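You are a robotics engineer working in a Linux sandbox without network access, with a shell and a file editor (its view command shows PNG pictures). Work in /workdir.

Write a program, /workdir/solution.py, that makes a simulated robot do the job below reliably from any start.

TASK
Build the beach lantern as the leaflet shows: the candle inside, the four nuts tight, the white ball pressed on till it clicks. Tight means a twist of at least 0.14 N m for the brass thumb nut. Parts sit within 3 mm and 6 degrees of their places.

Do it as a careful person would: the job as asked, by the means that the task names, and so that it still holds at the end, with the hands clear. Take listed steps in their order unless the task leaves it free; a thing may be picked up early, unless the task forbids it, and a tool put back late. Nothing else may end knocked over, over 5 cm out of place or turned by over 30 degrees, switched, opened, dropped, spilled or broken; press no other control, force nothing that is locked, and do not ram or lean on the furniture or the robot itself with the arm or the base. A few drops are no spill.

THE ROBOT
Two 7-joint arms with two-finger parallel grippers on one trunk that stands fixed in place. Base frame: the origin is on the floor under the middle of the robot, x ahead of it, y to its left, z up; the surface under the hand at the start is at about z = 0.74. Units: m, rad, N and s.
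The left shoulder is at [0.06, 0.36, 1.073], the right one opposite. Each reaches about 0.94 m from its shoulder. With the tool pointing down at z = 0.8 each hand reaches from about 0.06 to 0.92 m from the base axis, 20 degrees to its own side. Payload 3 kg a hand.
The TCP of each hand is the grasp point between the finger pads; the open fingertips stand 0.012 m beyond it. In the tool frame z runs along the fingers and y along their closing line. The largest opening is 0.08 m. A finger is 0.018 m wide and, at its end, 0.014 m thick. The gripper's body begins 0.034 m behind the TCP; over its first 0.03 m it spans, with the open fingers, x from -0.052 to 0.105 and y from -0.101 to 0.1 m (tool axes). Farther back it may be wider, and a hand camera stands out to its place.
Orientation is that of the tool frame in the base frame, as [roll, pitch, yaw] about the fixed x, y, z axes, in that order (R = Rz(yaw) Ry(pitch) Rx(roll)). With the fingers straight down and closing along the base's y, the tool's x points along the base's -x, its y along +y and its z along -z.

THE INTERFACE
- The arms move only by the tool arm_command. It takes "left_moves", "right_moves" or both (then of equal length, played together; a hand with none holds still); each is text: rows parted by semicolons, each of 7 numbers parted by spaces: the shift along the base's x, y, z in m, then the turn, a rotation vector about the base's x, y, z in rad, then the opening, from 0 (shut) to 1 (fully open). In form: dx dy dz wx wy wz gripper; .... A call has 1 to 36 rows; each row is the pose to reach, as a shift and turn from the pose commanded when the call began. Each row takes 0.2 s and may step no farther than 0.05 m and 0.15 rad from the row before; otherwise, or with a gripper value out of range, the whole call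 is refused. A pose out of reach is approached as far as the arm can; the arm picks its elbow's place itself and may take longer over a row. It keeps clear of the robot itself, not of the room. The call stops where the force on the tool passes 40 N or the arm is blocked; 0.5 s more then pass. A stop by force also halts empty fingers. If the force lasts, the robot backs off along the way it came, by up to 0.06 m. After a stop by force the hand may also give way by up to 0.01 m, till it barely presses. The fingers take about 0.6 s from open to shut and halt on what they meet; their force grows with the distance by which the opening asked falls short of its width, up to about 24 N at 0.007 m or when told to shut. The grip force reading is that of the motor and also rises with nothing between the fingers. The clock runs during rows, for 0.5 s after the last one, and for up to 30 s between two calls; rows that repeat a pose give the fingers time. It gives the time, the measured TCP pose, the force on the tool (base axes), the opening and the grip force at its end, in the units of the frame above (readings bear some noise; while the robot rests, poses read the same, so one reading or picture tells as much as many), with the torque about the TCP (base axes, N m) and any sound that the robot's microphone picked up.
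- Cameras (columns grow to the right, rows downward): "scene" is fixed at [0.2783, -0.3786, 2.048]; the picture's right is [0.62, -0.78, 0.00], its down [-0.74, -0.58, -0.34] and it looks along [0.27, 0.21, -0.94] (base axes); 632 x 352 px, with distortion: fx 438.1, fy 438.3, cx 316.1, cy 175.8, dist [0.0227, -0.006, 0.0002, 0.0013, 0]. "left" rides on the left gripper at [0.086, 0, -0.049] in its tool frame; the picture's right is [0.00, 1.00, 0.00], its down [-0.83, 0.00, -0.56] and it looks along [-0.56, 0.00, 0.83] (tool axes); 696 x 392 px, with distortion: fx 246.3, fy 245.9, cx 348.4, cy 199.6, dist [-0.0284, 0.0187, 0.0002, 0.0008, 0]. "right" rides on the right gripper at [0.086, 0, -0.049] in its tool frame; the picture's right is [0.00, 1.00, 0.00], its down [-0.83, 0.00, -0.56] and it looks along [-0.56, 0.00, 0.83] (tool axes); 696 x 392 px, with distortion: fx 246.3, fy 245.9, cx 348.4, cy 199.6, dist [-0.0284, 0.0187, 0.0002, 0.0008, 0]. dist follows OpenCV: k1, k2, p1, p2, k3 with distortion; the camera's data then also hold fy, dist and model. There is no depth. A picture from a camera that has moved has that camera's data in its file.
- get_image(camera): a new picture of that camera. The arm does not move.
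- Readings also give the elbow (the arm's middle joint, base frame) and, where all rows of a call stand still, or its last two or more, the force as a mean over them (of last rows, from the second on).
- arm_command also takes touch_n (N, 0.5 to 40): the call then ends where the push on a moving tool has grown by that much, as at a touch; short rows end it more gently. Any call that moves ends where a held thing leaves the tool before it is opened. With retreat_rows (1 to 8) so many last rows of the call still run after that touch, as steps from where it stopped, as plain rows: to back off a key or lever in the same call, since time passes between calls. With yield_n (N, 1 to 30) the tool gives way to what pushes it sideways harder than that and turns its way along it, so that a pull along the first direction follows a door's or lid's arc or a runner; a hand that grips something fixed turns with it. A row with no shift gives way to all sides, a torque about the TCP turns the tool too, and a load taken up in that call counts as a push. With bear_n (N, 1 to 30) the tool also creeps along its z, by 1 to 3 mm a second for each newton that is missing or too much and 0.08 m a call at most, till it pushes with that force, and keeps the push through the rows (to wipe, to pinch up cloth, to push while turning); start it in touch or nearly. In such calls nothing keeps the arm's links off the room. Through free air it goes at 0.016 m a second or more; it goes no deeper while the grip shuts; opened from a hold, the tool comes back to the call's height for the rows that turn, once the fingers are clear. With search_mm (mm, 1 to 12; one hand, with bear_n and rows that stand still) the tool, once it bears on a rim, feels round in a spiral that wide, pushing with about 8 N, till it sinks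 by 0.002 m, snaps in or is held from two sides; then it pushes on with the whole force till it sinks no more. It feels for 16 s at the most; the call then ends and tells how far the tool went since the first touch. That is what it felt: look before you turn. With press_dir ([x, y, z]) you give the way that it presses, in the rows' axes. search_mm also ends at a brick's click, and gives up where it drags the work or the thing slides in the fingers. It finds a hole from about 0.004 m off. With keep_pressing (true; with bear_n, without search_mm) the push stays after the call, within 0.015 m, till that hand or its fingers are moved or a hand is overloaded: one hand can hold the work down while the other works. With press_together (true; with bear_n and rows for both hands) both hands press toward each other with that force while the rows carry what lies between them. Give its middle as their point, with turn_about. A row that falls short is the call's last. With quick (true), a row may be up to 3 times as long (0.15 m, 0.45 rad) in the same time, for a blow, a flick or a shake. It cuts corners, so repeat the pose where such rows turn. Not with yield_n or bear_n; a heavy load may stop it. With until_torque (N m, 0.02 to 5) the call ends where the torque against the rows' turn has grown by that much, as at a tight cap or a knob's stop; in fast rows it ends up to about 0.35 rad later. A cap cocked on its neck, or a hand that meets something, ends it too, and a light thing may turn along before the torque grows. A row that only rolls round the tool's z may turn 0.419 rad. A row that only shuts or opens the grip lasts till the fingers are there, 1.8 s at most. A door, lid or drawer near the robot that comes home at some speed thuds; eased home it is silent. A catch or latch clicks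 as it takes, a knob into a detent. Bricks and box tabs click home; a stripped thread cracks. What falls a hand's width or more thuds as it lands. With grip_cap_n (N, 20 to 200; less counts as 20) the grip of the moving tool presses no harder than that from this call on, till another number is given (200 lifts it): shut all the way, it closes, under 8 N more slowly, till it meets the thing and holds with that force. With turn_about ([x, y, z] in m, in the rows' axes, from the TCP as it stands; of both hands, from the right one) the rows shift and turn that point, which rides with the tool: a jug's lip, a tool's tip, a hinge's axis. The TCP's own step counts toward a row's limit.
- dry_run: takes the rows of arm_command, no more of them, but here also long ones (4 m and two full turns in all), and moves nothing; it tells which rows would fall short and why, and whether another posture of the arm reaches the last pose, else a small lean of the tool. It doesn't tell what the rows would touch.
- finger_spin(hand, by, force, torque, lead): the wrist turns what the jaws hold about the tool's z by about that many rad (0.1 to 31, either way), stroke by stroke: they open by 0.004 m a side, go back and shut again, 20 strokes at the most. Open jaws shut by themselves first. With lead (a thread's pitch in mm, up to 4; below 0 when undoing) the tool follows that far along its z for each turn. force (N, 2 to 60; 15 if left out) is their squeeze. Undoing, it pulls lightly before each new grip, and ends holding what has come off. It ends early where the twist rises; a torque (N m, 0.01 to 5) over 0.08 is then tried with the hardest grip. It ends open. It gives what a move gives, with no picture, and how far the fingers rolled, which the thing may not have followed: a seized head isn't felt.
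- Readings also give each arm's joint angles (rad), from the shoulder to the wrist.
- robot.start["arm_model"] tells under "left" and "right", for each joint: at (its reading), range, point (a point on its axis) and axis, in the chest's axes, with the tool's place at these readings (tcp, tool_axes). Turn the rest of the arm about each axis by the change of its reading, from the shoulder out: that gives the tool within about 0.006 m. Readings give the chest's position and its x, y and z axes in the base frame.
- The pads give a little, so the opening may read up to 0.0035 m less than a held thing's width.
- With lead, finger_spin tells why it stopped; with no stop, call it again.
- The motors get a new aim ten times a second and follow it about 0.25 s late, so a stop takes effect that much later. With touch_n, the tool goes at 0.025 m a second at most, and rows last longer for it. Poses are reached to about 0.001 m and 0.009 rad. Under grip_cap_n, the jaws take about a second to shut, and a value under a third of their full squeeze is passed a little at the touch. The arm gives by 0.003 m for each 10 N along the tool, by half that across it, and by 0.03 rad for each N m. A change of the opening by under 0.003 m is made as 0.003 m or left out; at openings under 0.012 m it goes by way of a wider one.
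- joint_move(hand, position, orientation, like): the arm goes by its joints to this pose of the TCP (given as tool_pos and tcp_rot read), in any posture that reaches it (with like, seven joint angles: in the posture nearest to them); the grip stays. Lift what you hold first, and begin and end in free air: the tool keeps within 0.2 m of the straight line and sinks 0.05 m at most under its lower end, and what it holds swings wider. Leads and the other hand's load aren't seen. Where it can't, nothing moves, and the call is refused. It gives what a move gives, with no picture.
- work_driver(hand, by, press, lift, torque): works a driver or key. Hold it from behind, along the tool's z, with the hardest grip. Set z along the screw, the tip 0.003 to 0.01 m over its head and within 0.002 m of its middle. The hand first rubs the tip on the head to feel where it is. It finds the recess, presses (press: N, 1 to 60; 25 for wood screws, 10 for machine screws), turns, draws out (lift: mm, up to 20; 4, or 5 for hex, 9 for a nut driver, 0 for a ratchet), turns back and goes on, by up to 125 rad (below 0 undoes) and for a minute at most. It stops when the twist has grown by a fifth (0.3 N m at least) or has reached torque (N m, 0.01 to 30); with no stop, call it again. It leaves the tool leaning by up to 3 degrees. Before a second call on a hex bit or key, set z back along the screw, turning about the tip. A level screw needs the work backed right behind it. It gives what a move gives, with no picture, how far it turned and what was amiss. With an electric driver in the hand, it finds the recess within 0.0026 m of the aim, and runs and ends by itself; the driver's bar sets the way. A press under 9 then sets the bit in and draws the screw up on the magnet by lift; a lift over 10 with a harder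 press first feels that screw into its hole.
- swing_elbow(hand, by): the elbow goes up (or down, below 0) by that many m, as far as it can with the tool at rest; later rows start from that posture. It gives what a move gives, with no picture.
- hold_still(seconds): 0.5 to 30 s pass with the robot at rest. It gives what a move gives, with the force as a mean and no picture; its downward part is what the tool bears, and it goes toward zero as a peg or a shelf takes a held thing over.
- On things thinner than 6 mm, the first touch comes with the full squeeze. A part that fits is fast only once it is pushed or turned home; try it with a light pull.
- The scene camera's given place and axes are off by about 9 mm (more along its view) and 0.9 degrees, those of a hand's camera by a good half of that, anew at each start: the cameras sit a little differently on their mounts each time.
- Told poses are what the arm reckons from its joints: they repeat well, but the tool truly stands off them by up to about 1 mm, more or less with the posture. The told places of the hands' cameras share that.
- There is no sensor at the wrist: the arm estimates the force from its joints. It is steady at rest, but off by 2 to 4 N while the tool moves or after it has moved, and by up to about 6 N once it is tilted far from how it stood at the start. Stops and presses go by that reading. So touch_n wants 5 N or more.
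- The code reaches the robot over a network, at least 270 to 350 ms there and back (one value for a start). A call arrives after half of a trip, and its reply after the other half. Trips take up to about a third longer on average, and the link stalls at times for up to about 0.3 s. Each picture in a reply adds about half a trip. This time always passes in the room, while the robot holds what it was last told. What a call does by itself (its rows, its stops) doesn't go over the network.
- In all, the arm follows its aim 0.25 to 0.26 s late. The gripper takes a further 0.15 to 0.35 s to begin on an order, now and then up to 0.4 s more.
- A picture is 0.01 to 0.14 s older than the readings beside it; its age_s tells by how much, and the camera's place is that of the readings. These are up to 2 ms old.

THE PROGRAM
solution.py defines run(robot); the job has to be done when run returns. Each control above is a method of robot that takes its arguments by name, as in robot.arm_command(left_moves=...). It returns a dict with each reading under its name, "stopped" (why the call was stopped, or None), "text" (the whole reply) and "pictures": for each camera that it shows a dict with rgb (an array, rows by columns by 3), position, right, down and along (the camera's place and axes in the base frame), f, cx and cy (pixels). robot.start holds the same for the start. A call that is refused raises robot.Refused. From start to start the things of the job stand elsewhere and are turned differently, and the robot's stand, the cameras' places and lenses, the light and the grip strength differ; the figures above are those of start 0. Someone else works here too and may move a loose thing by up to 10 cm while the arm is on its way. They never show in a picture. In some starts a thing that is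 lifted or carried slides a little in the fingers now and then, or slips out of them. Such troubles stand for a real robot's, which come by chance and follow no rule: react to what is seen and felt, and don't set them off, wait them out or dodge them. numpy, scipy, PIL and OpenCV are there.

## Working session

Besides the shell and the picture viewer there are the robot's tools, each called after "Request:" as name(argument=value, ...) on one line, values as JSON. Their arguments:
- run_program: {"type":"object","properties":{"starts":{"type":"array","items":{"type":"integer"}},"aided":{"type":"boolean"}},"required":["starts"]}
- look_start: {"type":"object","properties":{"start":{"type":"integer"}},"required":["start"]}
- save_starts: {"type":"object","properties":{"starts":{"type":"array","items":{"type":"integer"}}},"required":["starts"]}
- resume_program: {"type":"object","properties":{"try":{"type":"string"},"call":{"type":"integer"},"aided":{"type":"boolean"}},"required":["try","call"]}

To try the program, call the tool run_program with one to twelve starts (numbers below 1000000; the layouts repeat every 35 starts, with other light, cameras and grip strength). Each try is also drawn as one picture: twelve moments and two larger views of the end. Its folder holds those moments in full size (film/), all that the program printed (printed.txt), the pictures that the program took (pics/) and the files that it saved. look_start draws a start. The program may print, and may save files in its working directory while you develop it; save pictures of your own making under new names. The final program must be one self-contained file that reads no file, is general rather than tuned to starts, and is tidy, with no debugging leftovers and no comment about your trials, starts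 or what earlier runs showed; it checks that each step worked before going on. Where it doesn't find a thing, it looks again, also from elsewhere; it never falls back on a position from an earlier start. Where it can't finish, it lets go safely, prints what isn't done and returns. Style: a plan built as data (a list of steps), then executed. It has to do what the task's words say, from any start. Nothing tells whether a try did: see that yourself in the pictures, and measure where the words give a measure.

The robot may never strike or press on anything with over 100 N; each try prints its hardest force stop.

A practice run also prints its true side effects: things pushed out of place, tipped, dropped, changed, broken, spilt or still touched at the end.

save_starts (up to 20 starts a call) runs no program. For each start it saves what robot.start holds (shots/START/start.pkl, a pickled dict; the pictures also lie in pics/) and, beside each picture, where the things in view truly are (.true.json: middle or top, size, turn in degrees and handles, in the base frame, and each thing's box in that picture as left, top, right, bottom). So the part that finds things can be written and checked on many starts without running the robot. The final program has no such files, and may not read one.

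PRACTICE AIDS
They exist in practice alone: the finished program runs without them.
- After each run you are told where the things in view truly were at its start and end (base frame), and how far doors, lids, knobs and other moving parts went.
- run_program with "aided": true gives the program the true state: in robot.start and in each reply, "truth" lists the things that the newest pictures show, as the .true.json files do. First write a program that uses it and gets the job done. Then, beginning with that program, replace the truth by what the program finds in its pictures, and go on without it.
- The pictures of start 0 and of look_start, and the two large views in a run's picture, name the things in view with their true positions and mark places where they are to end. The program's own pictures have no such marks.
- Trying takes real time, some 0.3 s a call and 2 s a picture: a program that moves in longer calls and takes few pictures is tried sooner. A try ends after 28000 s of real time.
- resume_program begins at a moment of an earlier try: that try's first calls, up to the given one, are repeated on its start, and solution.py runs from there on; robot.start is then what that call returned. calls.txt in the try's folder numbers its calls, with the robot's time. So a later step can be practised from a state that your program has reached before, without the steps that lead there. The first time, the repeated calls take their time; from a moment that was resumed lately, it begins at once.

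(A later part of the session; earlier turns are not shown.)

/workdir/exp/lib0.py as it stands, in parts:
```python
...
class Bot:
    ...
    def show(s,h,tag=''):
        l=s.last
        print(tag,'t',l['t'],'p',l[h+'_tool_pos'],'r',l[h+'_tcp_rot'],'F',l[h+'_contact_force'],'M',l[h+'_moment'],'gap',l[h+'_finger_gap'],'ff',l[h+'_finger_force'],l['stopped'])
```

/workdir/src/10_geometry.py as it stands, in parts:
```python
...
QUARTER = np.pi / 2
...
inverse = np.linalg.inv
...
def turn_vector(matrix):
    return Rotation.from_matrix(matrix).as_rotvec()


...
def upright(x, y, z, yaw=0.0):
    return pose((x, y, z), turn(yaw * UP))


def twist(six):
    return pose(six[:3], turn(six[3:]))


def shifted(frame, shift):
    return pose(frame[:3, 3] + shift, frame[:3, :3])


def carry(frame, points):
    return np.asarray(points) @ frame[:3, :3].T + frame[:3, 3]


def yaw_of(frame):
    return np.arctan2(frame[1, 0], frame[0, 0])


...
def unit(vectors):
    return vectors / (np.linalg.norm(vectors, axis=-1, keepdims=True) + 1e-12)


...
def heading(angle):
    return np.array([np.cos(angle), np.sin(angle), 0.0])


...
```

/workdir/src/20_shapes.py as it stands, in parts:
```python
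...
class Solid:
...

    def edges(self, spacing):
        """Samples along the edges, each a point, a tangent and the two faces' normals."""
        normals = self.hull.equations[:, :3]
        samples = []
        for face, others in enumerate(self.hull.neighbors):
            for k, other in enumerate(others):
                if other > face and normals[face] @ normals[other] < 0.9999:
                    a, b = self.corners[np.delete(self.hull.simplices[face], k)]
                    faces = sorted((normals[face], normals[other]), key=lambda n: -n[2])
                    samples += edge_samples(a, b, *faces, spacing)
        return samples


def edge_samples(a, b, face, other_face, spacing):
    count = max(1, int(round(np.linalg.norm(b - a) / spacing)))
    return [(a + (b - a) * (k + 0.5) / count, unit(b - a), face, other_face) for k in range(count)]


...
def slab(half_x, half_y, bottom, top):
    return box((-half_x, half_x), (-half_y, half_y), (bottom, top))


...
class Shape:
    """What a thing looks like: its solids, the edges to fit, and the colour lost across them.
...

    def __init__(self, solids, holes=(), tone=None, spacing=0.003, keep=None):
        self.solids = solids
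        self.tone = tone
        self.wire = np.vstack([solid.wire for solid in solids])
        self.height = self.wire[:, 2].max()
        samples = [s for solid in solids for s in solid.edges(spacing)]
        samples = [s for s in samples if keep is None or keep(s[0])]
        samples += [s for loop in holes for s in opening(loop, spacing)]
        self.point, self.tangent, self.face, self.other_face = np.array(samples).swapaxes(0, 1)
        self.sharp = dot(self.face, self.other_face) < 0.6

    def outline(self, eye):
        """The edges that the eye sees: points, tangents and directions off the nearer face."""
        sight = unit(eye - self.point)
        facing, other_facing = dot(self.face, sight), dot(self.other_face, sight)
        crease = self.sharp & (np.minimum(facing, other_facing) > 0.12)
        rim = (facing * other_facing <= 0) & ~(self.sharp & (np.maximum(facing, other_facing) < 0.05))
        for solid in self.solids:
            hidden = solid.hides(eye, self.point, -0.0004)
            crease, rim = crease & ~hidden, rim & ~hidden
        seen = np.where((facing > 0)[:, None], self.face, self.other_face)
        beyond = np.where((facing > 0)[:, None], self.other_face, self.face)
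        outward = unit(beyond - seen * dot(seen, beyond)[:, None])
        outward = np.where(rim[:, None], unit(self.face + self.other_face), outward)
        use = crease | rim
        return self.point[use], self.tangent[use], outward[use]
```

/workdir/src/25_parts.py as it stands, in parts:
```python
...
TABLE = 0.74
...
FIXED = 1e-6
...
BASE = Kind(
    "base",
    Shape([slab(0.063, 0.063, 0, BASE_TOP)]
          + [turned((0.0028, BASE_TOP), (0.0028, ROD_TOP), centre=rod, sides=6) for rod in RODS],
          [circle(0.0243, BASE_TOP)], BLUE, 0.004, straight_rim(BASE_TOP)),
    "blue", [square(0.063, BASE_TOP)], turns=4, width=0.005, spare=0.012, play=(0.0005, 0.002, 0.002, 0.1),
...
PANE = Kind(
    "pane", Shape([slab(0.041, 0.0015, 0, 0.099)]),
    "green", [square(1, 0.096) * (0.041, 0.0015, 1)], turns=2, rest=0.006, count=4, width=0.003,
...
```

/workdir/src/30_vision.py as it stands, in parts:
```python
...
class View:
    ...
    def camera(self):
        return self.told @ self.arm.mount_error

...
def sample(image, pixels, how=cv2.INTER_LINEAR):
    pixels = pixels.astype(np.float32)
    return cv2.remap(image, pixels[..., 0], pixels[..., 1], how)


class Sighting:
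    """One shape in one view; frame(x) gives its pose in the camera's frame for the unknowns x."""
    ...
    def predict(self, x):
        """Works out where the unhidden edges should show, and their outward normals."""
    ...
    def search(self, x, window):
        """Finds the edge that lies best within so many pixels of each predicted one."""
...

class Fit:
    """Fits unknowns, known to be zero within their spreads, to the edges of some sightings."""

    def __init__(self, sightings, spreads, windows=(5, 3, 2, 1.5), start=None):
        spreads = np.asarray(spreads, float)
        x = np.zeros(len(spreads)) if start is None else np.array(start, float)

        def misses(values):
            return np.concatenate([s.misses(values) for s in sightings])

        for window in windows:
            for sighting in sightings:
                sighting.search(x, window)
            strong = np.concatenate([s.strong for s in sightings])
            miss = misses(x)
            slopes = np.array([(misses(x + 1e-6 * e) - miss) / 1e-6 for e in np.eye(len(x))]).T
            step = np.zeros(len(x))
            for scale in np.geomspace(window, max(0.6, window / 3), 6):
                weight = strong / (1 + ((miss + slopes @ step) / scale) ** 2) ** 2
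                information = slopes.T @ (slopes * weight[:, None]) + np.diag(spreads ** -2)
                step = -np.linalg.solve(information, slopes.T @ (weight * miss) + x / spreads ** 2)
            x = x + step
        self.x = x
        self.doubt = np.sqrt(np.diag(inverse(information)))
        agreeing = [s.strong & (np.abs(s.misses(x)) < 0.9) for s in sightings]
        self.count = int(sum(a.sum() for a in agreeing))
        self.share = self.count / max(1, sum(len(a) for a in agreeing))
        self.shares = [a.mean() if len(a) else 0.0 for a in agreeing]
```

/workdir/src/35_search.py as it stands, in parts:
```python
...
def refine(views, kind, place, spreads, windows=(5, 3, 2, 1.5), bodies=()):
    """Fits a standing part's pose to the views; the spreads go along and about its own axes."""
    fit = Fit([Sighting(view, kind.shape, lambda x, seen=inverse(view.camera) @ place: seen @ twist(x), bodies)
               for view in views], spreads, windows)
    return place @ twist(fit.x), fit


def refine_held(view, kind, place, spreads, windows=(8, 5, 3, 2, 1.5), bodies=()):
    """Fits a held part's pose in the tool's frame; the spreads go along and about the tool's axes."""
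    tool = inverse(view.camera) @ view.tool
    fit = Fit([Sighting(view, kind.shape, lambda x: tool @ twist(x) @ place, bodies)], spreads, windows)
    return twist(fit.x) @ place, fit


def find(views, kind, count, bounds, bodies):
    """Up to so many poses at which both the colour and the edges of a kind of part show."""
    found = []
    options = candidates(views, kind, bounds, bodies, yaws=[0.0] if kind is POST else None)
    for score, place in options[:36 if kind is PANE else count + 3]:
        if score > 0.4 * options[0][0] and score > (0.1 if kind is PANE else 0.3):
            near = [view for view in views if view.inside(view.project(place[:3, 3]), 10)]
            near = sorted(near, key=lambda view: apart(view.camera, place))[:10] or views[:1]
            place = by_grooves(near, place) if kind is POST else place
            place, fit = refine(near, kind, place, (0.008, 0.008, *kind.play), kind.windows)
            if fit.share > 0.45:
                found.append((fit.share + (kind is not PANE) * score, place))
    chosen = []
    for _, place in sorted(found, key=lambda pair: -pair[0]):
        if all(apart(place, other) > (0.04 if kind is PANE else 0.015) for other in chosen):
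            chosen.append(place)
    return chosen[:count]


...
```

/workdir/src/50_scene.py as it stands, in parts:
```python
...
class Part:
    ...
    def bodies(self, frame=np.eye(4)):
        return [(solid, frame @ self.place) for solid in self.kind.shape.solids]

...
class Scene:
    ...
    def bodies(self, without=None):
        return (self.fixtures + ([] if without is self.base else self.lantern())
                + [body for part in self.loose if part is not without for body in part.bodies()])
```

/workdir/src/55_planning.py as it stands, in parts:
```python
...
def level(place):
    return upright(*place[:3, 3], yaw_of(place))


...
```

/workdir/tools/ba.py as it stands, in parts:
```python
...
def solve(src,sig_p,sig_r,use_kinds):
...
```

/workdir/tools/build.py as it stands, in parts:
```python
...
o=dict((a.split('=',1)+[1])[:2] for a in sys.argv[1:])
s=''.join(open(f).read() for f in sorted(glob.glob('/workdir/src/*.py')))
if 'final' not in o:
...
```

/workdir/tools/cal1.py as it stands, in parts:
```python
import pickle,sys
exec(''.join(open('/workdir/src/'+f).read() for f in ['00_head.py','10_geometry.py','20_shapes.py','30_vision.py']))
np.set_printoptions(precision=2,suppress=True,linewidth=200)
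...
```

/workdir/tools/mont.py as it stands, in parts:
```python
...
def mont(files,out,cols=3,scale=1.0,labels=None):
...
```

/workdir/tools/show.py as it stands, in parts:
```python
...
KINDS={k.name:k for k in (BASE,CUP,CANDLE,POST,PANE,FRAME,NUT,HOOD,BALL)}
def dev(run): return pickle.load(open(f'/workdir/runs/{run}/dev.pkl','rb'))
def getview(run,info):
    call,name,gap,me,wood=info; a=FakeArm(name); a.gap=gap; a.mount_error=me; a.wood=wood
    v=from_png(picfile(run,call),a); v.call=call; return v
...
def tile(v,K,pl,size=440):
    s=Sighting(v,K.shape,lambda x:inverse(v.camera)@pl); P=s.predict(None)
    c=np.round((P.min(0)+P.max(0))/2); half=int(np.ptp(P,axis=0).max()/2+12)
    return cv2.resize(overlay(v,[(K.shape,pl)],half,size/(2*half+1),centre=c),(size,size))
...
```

View /workdir/view/a.png

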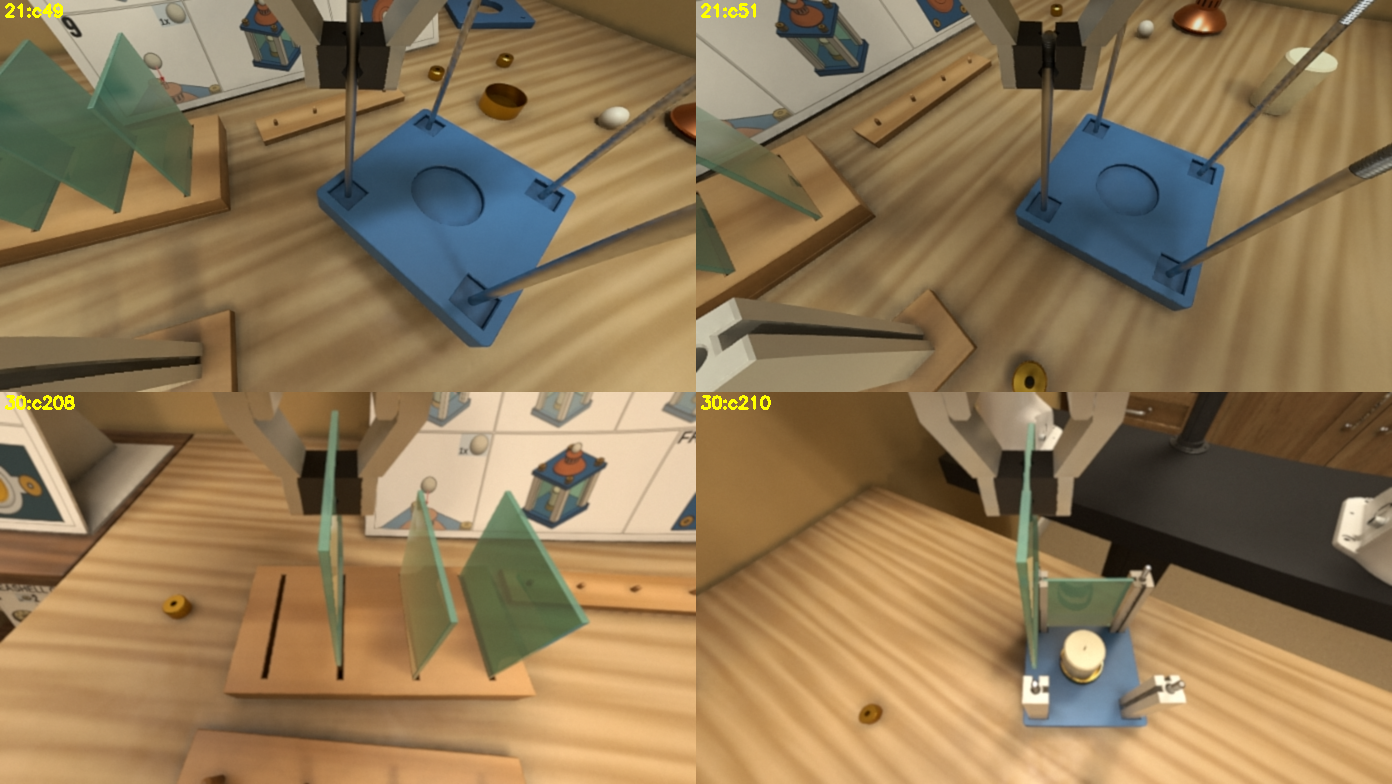

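```bash
cd /workdir; cat > /tmp/z.py <<'E'
import sys; sys.argv=sys.argv[:1]; __name__='x'
exec(open('/workdir/tools/show.py').read())
ims=[]
for run,ids in (('009_start4',(0,4,9,11,17,25,27,30)),('009_start30',(0,4,9,11,17,25,27,33,41,52,60))):
    D=dev(run)
    for i in ids:
        how,infos,kind,p0,p1=D['fits'][i]; v=getview(run,infos[-1]); p=level(p1); p[2,3]=TABLE
        bl=[]
        if D['fits'][i-1][0]=='held' and i>4: bl=Part(KINDS[D['fits'][i-1][2]],D['fits'][i-1][4]).bodies()
        a,f=refine([v],BASE,p,(0.003,0.003,0.02,FIXED,FIXED,0.02),(5,3,2,1.5,1.5),bl); b,g=refine([v],BASE,p,(0.003,0.003,FIXED,FIXED,FIXED,0.02),(5,3,2,1.5,1.5),bl)
        print(run,i,v.arm.name,'tool z %.3f yaw %4d'%(v.tool[2,3],np.degrees(yaw_of(v.tool))),'free',a[:3,3]*1e3,'%.2f'%f.share,'fixed',b[:2,3]*1e3,'%.2f'%g.share,g.count)
        if (run[-1],i) in (('4',4),('4',30),('0',41)): ims.append(tile(v,BASE,b))
mont(ims,'/workdir/view/a.png',3)
E
python3 /tmp/z.py
```

```text
009_start4 0 right tool z 0.913 yaw -140 free [698.454 -34.708 739.852] 0.84 fixed [698.424 -34.675] 0.84 112
009_start4 4 right tool z 0.892 yaw -111 free [440.684  30.63  739.85 ] 0.89 fixed [440.627  30.636] 0.88 117
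009_start4 9 right tool z 0.915 yaw  -66 free [440.855  30.204 737.307] 0.98 fixed [441.093  29.6  ] 0.74 80
009_start4 11 right tool z 0.785 yaw  -66 free [440.774  29.88  740.174] 0.76 fixed [440.746  29.949] 0.73 57
009_start4 17 right tool z 0.940 yaw  -66 free [441.02   30.2   736.982] 0.87 fixed [441.079  29.537] 0.63 67
009_start4 25 right tool z 0.995 yaw  -66 free [441.523  30.644 735.54 ] 0.88 fixed [442.108  29.507] 0.78 83
009_start4 27 right tool z 0.980 yaw  -65 free [441.263  30.669 735.963] 0.87 fixed [441.83  29.74] 0.73 77
009_start4 30 right tool z 0.980 yaw  -66 free [440.978  30.774 735.951] 0.88 fixed [441.618  29.723] 0.77 82
009_start30 0 right tool z 0.913 yaw -152 free [703.09  -57.159 740.283] 0.84 fixed [703.165 -57.198] 0.84 112
009_start30 4 right tool z 0.893 yaw -107 free [439.921 -19.519 740.249] 0.88 fixed [440.009 -19.509] 0.90 121
009_start30 9 right tool z 0.917 yaw -152 free [440.834 -20.372 737.102] 0.96 fixed [440.192 -19.996] 0.89 120
009_start30 11 right tool z 0.784 yaw -152 free [440.135 -20.814 740.625] 0.86 fixed [440.43  -20.198] 0.78 62
009_start30 17 right tool z 0.942 yaw  -62 free [439.36  -19.788 737.047] 0.90 fixed [439.986 -19.804] 0.76 104
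009_start30 25 left tool z 0.997 yaw  117 free [441.535 -21.528 738.365] 0.90 fixed [440.858 -21.315] 0.84 108
009_start30 27 left tool z 0.981 yaw  117 free [441.605 -21.334 738.578] 0.90 fixed [441.193 -21.001] 0.88 114
009_start30 33 left tool z 0.996 yaw -152 free [441.108 -20.62  738.377] 0.80 fixed [440.774 -21.021] 0.80 103
009_start30 41 left tool z 0.995 yaw   27 free [440.149 -21.193 737.504] 0.87 fixed [440.97  -21.333] 0.88 106
009_start30 52 left tool z 0.994 yaw  117 free [440.816 -21.258 739.029] 0.76 fixed [440.696 -21.02 ] 0.76 91
009_start30 60 left tool z 0.992 yaw  118 free [441.564 -20.653 739.145] 0.70 fixed [441.4   -20.402] 0.70 74
```

View /workdir/view/a.png

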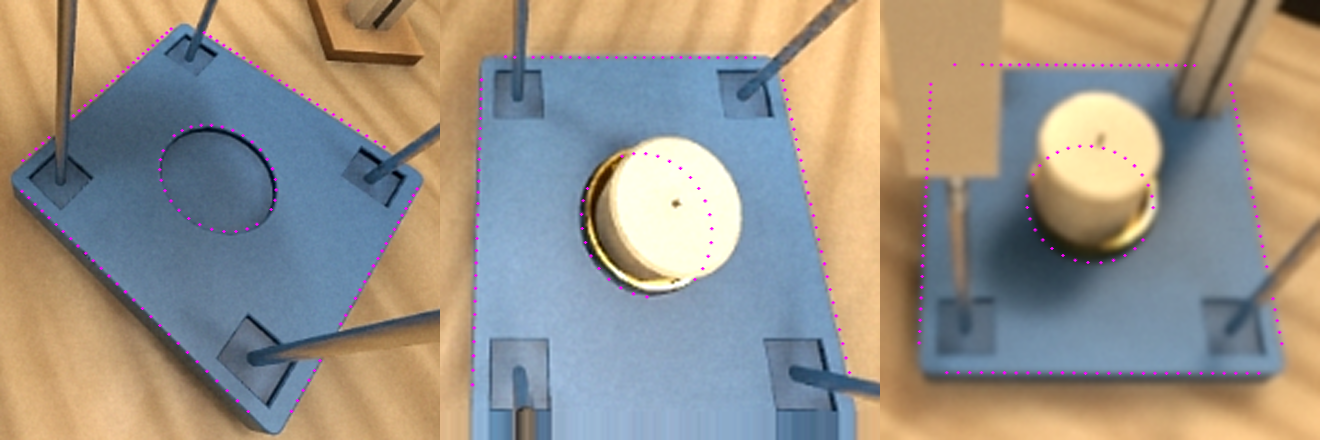

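```bash
cd /workdir; cat > /tmp/z.py <<'E'
import sys; sys.argv=sys.argv[:1]; __name__='x'
exec(open('/workdir/tools/show.py').read())
import matplotlib; matplotlib.use('Agg'); import matplotlib.pyplot as plt
fig,ax=plt.subplots(4,4,figsize=(14,9))
for row,(run,i) in enumerate((('009_start4',4),('009_start4',9),('009_start30',9),('009_start30',41))):
    D=dev(run); how,infos,kind,p0,p1=D['fits'][i]; v=getview(run,infos[-1]); p=level(p1); p[2,3]=TABLE
    a,f=refine([v],BASE,p,(0.003,0.003,0.02,FIXED,FIXED,0.02),(5,3,2,1.5,1.5))
    c=carry(a,[0,0,0.02]); e=v.camera[:3,3]; c2=e+(c-e)*(0.76-e[2])/(c[2]-e[2]); b=upright(*c2[:2],TABLE,yaw_of(a))
    s=Sighting(v,BASE.shape,lambda x:inverse(v.camera)@b); px=s.predict(None); o=np.arange(-5,5.01,0.25)
    for k in range(4):
        m=(s.points@heading(k*QUARTER))>0.06
        if m.sum()<3: continue
        pr=np.median(sample(v.rgb,px[m][:,None]+s.normals[m][:,None]*o[None,:,None],cv2.INTER_CUBIC),axis=0)
        for ch,col in enumerate('rgb'): ax[row,k].plot(o,pr[:,ch],col)
        ax[row,k].axvline(0,c='k'); ax[row,k].set_title('%s %d n=%s px=%s'%(run[-2:],i,s.normals[m].mean(0).round(1),px[m].mean(0).round()),fontsize=9)
plt.tight_layout(); plt.savefig('/workdir/view/a.png',dpi=85)
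E
python3 /tmp/z.py
```

```text
Traceback (most recent call last):
  File "/tmp/z.py", line 3, in <module>
    import matplotlib; matplotlib.use('Agg'); import matplotlib.pyplot as plt
    ^^^^^^^^^^^^^^^^^
ModuleNotFoundError: No module named 'matplotlib'
```

View /workdir/view/a.png

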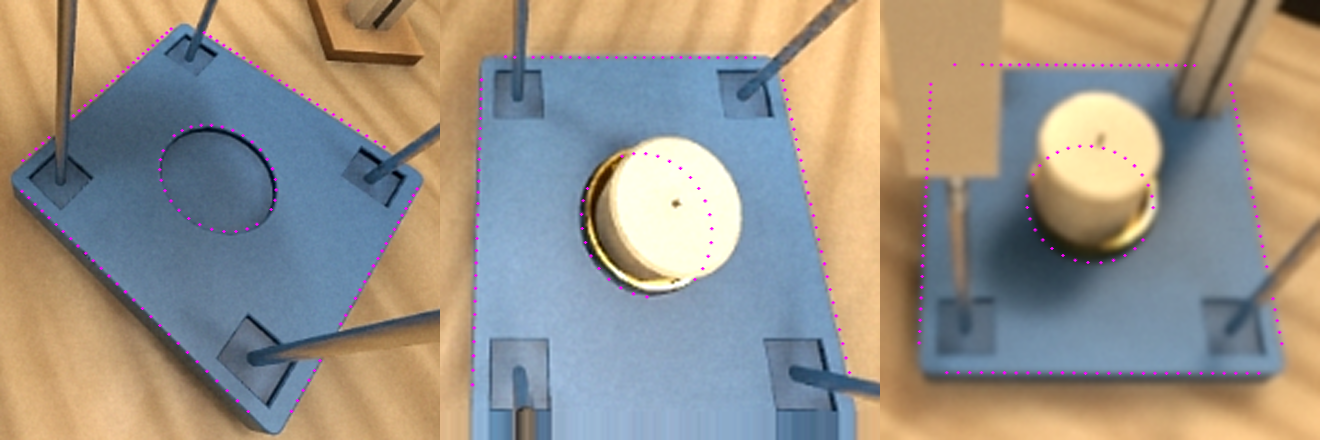

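```bash
cd /workdir; cat > /tmp/z.py <<'E'
import sys; sys.argv=sys.argv[:1]; __name__='x'
exec(open('/workdir/tools/show.py').read())
for row,(run,i) in enumerate((('009_start4',4),('009_start4',9),('009_start30',9))):
    D=dev(run); how,infos,kind,p0,p1=D['fits'][i]; v=getview(run,infos[-1]); p=level(p1); p[2,3]=TABLE
    a,f=refine([v],BASE,p,(0.003,0.003,0.02,FIXED,FIXED,0.02),(5,3,2,1.5,1.5))
    c=carry(a,[0,0,0.02]); e=v.camera[:3,3]; c2=e+(c-e)*(0.76-e[2])/(c[2]-e[2]); b=upright(*c2[:2],TABLE,yaw_of(a))
    s=Sighting(v,BASE.shape,lambda x:inverse(v.camera)@b); px=s.predict(None); o=np.arange(-4,4.01,1)
    for k in range(4):
        m=(s.points@heading(k*QUARTER))>0.06
        if m.sum()<3: continue
        pr=np.median(sample(v.rgb,px[m][:,None]+s.normals[m][:,None]*o[None,:,None],cv2.INTER_CUBIC),axis=0).astype(int)
        print(run[-2:],i,s.normals[m].mean(0).round(1),'R',*pr[:,0],'B',*pr[:,2])
E
python3 /tmp/z.py
```

```text
t4 4 [0.7 0.7] R 66 67 72 119 141 148 151 155 157 B 110 105 90 96 90 79 78 81 83
t4 4 [ 0.7 -0.7] R 86 86 88 92 68 53 55 58 58 B 127 129 130 131 101 70 59 53 49
t4 4 [-0.9 -0.5] R 86 84 83 89 84 109 142 147 150 B 141 141 141 139 114 100 99 88 87
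t4 4 [-0.5  0.8] R 76 76 81 116 164 169 171 171 170 B 136 133 118 116 115 99 96 95 95
t4 9 [0. 1.] R 77 77 78 83 106 165 168 169 171 B 127 131 128 121 104 117 96 91 90
t4 9 [1.  0.2] R 90 91 95 95 110 128 131 132 133 B 121 121 120 104 90 82 76 75 75
t4 9 [-1.   0.2] R 81 82 85 91 112 138 144 149 154 B 138 138 135 117 100 92 82 80 84
30 9 [1.  0.1] R 88 89 93 104 137 167 174 175 177 B 153 153 148 134 122 111 101 98 98
30 9 [-0. -1.] R 74 75 74 68 66 75 98 110 111 B 124 123 116 95 71 59 65 67 61
30 9 [-1.   0.2] R 84 85 88 95 115 148 158 160 164 B 140 139 136 121 104 100 91 90 93
30 9 [0. 1.] R 105 105 107 114 147 198 211 212 214 B 183 184 180 166 155 148 132 125 119
```

```bash
cd /workdir; python3 - <<'E'
def sub(p,*pairs):
    p='/workdir/src/'+p; s=open(p).read()
    for a,b in zip(pairs[::2],pairs[1::2]):
        assert a in s,(p,a); s=s.replace(a,b,1)
    open(p,'w').write(s)
open('/workdir/tools/sub.py','w').write('''def sub(p,*pairs):
    p=p if p.startswith('/') else '/workdir/src/'+p; s=open(p).read()
    for a,b in zip(pairs[::2],pairs[1::2]):
        assert a in s,(p,a); s=s.replace(a,b,1)
    open(p,'w').write(s)
def between(p,start,end,new):
    p=p if p.startswith('/') else '/workdir/src/'+p; s=open(p).read(); a=s.index(start); b=s.index(end,a+1) if end else len(s)
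    open(p,'w').write(s[:a]+new+s[b:])
''')
exec(open('/workdir/tools/sub.py').read())
sub('20_shapes.py',
"def edges(self, spacing):","def edges(self, spacing, least=1):",
"edge_samples(a, b, *faces, spacing)","edge_samples(a, b, *faces, spacing, least)",
"def edge_samples(a, b, face, other_face, spacing):\n    count = max(1,","def edge_samples(a, b, face, other_face, spacing, least=1):\n    count = max(least,",
"    return [(a + (b - a) * (k + 0.5) / count, unit(b - a), face, other_face) for k in range(count)]",
"    return [(a + (b - a) * (k + 1) / (count + 1), unit(b - a), face, other_face) for k in range(count)]",
"spacing=0.003, keep=None):","spacing=0.003, least=1, keep=None):",
"solid.edges(spacing)]","solid.edges(spacing, least)]",
"""        crease = self.sharp & (np.minimum(facing, other_facing) > 0.12)
""","""        crease = self.sharp & (np.minimum(facing, other_facing) > 0.12)
""")
sub('25_parts.py','Shape([slab(0.041, 0.0015, 0, 0.099)]),','Shape([slab(0.041, 0.0015, 0, 0.099)], spacing=0.004, least=5),')
between('30_vision.py',"class Fit:",None,'''class Fit:
    """Fits unknowns, known to be zero within their spreads, to the edges of some sightings.

    One more unknown takes up the part of a pixel by which all outlines seem swollen or shrunk.
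    """

    def __init__(self, sightings, spreads, windows=(5, 3, 2, 1.5), start=None):
        spreads = np.append(spreads, 0.3)
        x = np.zeros(len(spreads)) if start is None else np.append(start, 0)

        def misses(values):
            return [s.misses(values[:-1]) + values[-1] for s in sightings]

        for window in windows:
            for sighting in sightings:
                sighting.search(x[:-1], window)
            strong = np.concatenate([s.strong for s in sightings])
            miss = np.concatenate(misses(x))
            slopes = np.array([(np.concatenate(misses(x + 1e-6 * e)) - miss) / 1e-6 for e in np.eye(len(x))]).T
            step = np.zeros(len(x))
            for scale in np.geomspace(window, max(0.6, window / 3), 6):
                weight = strong / (1 + ((miss + slopes @ step) / scale) ** 2) ** 2
                information = slopes.T @ (slopes * weight[:, None]) + np.diag(spreads ** -2)
                step = -np.linalg.solve(information, slopes.T @ (weight * miss) + x / spreads ** 2)
            x = x + step
        self.x = x[:-1]
        self.surprise = ((x / spreads) ** 2).sum()
        agreeing = [s.strong & (np.abs(miss) < 0.9) for s, miss in zip(sightings, misses(x))]
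        self.count = int(sum(a.sum() for a in agreeing))
        self.share = self.count / max(1, sum(len(a) for a in agreeing))
        self.shares = [a.mean() if len(a) else 0.0 for a in agreeing]
''')
between('35_search.py',"def refine_held(","def find(",'''def refine_held(view, kind, place):
    """A held part's pose in the tool's frame: about as it was, or else slid down and swung."""
    tool = inverse(view.camera) @ view.tool
    down = -view.tool[2, :3]

    def attempt(slide, spreads, windows):
        start = shifted(place, slide * down)
        fit = Fit([Sighting(view, kind.shape, lambda x: tool @ twist(x) @ start)], spreads, windows)
        return twist(fit.x) @ start, fit

    steady = attempt(0, (0.0007, 0.0005, 0.0004, 0.006, min(kind.sway, 0.006), 0.006), (4, 3, 2, 1.5))
    slid = [attempt(slide, (0.0015, 0.0005, 0.002, 0.006, kind.sway, 0.006), (6, 4, 3, 2, 1.5))
            for slide in np.arange(0, 0.02, 0.003)]
    best = max(slid, key=lambda pair: pair[1].share - 0.01 * pair[1].surprise)
    return best if best[1].share > steady[1].share + 0.08 else steady


''')
E
cat > /tmp/h.py <<'E'
import sys; sys.argv=sys.argv[:1]; __name__='x'
exec(open('/workdir/tools/show.py').read())
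six=lambda m: np.r_[m[:3,3]*1e3,np.degrees(turn_vector(m[:3,:3]))].round(1)
ims=[]
for run in ('009_start30','009_start4','009_start16'):
    D=dev(run); nominal=None
    for i,(how,infos,kind,p0,p1) in enumerate(D['fits']):
        if how=='stand' and kind!='base': nominal=None
        if how=='held' and kind!='base':
            v=getview(run,infos[-1]); K=KINDS[kind]
            if nominal is None: nominal=inverse(v.tool)@p0
            if p0[2,3]<0.775 or (run[-1]!='0' and i>27): continue
            t0=time.time(); p,f=refine_held(v,K,nominal)
            print(run[-2:],i,kind,six(p@inverse(nominal)),'%.2f'%f.share,f.count,'old',six(inverse(v.tool)@p1@inverse(nominal))[[0,2,4]])
            if run[-1]=='0' and i in(59,61,67,69,72,81): ims.append(tile(v,K,v.tool@p))
print(time.time()-t0); mont(ims,'/workdir/view/a.png',3)
E
python3 /tmp/h.py
```

```text
Traceback (most recent call last):
  File "/tmp/h.py", line 2, in <module>
    exec(open('/workdir/tools/show.py').read())
    ~~~~^^^^^^^^^^^^^^^^^^^^^^^^^^^^^^^^^^^^^^^
  File "<string>", line 2, in <module>
  File "<string>", line 3, in <module>
  File "<string>", line 271, in <module>
  File "<string>", line 174, in __init__
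  File "<string>", line 123, in edges
  File "<string>", line 128, in edge_samples
TypeError: '>' not supported between instances of 'int' and 'function'
```

View /workdir/view/a.png

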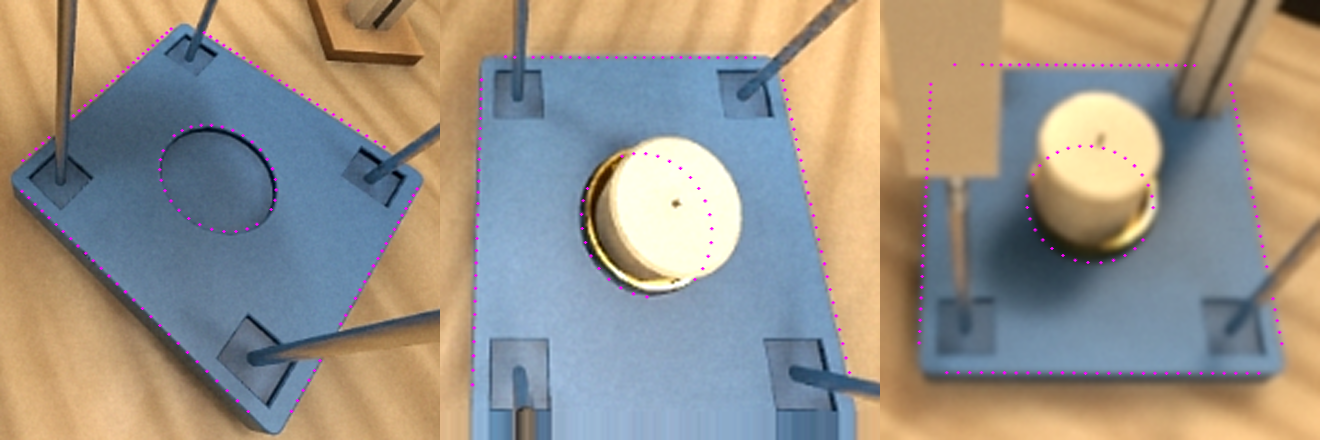

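```bash
cd /workdir; sed -i 's/spacing=0.003, least=1, keep=None):/spacing=0.003, keep=None, least=1):/' src/20_shapes.py; python3 /tmp/h.py
```

```text
30 7 cup [-0.4 -0.   0.3 -0.  -1.1 -0. ] 0.97 31 old [-0.4  0.3 -1.1]
30 8 cup [-0.3 -0.1 -0.   0.   0.2  0. ] 0.84 27 old [-0.5  0.1  0.7]
30 15 candle [-0.6 -0.1 -0.2  0.  -0.1 -0. ] 1.00 37 old [-0.8 -0.1 -0.1]
30 16 candle [-0.7 -0.1 -0.2  0.  -0.1 -0. ] 1.00 37 old [-0.9 -0.  -0.1]
30 18 candle [-0.8 -0.1 -0.2  0.  -0.1  0. ] 0.97 36 old [-1.1  0.1 -0.1]
30 23 post [ 0.   0.2  0.2 -0.1 -0.3 -0. ] 0.99 106 old [-0.9  0.5  1.7]
30 24 post [-0.3  0.2 -0.2 -0.1  0.1  0. ] 0.91 96 old [-0.5 -0.2  0.1]
30 26 post [ 0.1  0.1  0.2 -0.1 -0.2  0. ] 0.96 103 old [-0.2  0.4 -0.2]
30 31 post [-0.2  0.1 -0.1  0.  -0.1 -0. ] 0.93 98 old [-1.3  1.   1.8]
30 32 post [ 0.3  0.1  0.4 -0.1 -0.4  0. ] 0.99 106 old [-0.2  0.7 -0.3]
30 34 post [ 0.2  0.2  0.4  0.  -0.3  0. ] 0.94 101 old [-0.1  0.7 -0.3]
30 39 post [ 0.3  0.2  0.1 -0.1 -0.1  0. ] 0.94 102 old [ 0.7 -0.1 -0.3]
30 40 post [-0.2  0.2 -0.4 -0.1  0.2 -0. ] 0.87 92 old [ 0.4 -0.9 -0. ]
30 42 post [-0.2  0.2 -0.4 -0.1  0.2  0. ] 0.87 92 old [ 0.1 -0.7  0.1]
30 45 post [ 0.2  0.2  0.1 -0.1 -0.1  0. ] 0.96 104 old [ 0.3 -0.8  0. ]
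30 50 post [ 0.1  0.3 -0.2 -0.4  0.1  0. ] 0.99 106 old [ 0.6 -0.6 -0.1]
30 51 post [ 0.   0.3 -0.2 -0.4  0.1 -0. ] 0.95 103 old [ 0.7 -0.7 -0.2]
30 53 post [-0.   0.3 -0.2 -0.4  0.1  0. ] 0.96 103 old [ 0.7 -0.6 -0.2]
30 58 pane [ 0.2  0.1  0.2  0.  -0.5  0.1] 0.98 41 old [ 0.2  0.2 -0.7]
30 59 pane [ 0.   0.1  0.3 -0.1 -0.7  0.1] 0.98 41 old [ 0.1  0.3 -0.6]
30 61 pane [ 0.5  0.   0.2 -0.1 -0.1  0. ] 0.98 41 old [ 0.4  0.4 -0.1]
30 66 pane [-0.8  0.1 -0.1  0.1 -0.2  0.1] 1.00 42 old [-0.7 -0.4 -0.4]
30 67 pane [ 0.  -0.1  3.2  0.1 -0.2  0.1] 0.98 41 old [ 1.   1.7 -0.7]
30 69 pane [ 0.6  0.   5.6  0.4  0.5 -0.1] 1.00 42 old [1.5 2.  0.4]
30 72 pane [ 0.8 -0.2  3.6  0.2  1.4 -0.1] 0.90 38 old [2.5 2.  1.9]
30 74 pane [ 0.7 -0.2  3.4  0.2  1.1 -0.1] 0.86 36 old [2.6 1.9 2. ]
30 75 pane [ 0.  -0.1  3.1  0.1 -0.3  0.1] 0.95 40 old [3.2 2.  3.1]
30 77 pane [ 0.6 -0.2  3.5  0.1  1.1  0. ] 0.86 36 old [3.  2.1 2.8]
30 78 pane [ 0.2 -0.1  3.6 -0.1  0.6  0.1] 0.93 39 old [3.3 2.3 3.3]
30 80 pane [-0.1 -0.1  3.3 -0.2 -0.2  0.1] 0.93 39 old [3.2 2.2 3.2]
30 81 pane [ 0.4 -0.2  4.  -0.3  1.4  0.1] 0.88 37 old [3.4 2.4 3.8]
t4 7 cup [ 1.1 -0.4 -0.9 -0.   0.5  0. ] 0.88 28 old [ 1.1 -1.   0.5]
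t4 8 cup [ 0.1 -0.  -0.2  0.  -0.  -0. ] 0.78 25 old [ 1.4 -0.6 -0.8]
t4 15 candle [-0.5 -0.3 -0.3  0.1 -0.1  0. ] 0.92 33 old [-0.5 -0.3 -0.1]
t4 16 candle [-0.6 -0.3 -0.3  0.1 -0.1 -0. ] 1.00 36 old [-0.6 -0.3 -0. ]
t4 18 candle [-0.6 -0.3 -0.3  0.1 -0.1  0. ] 0.97 35 old [-0.8 -0.3 -0. ]
t4 23 post [ 0.3 -0.3  0.4  0.  -0.3 -0. ] 0.99 105 old [ 0.6  0.3 -0.6]
t4 24 post [ 0.2 -0.3  0.4  0.  -0.3 -0. ] 0.95 101 old [ 0.7  0.2 -0.7]
t4 26 post [ 0.3 -0.3  0.4  0.1 -0.3 -0. ] 0.99 105 old [ 0.7  0.2 -0.6]
16 7 cup [-0.1  0.2 -0.6  0.   1.  -0. ] 0.91 29 old [-0.1 -0.6  1. ]
16 8 cup [-0.1  0.3 -0.4 -0.1 -1.  -0. ] 0.94 31 old [ 0.4 -0.7 -0.7]
16 15 candle [-1.2  0.3 -0.2 -0.1 -0.2 -0. ] 1.00 37 old [-1.6  0.  -0.3]
16 16 candle [-1.3  0.3 -0.2 -0.1 -0.2 -0. ] 1.00 37 old [-1.7  0.2 -0.4]
16 18 candle [-1.4  0.4 -0.2 -0.1 -0.2  0. ] 0.97 36 old [-2.   0.2 -0.3]
16 21 candle [-1.4  0.4 -0.2 -0.1 -0.2  0. ] 1.00 37 old [-1.9  0.1 -0.2]
16 24 candle [-1.5  0.5 -0.2 -0.1 -0.2  0. ] 1.00 36 old [-1.9  0.  -0.2]
16 27 candle [-1.5  0.5 -0.3 -0.1 -0.2  0. ] 1.00 36 old [-1.9 -0.  -0.2]
0.13460755348205566
```

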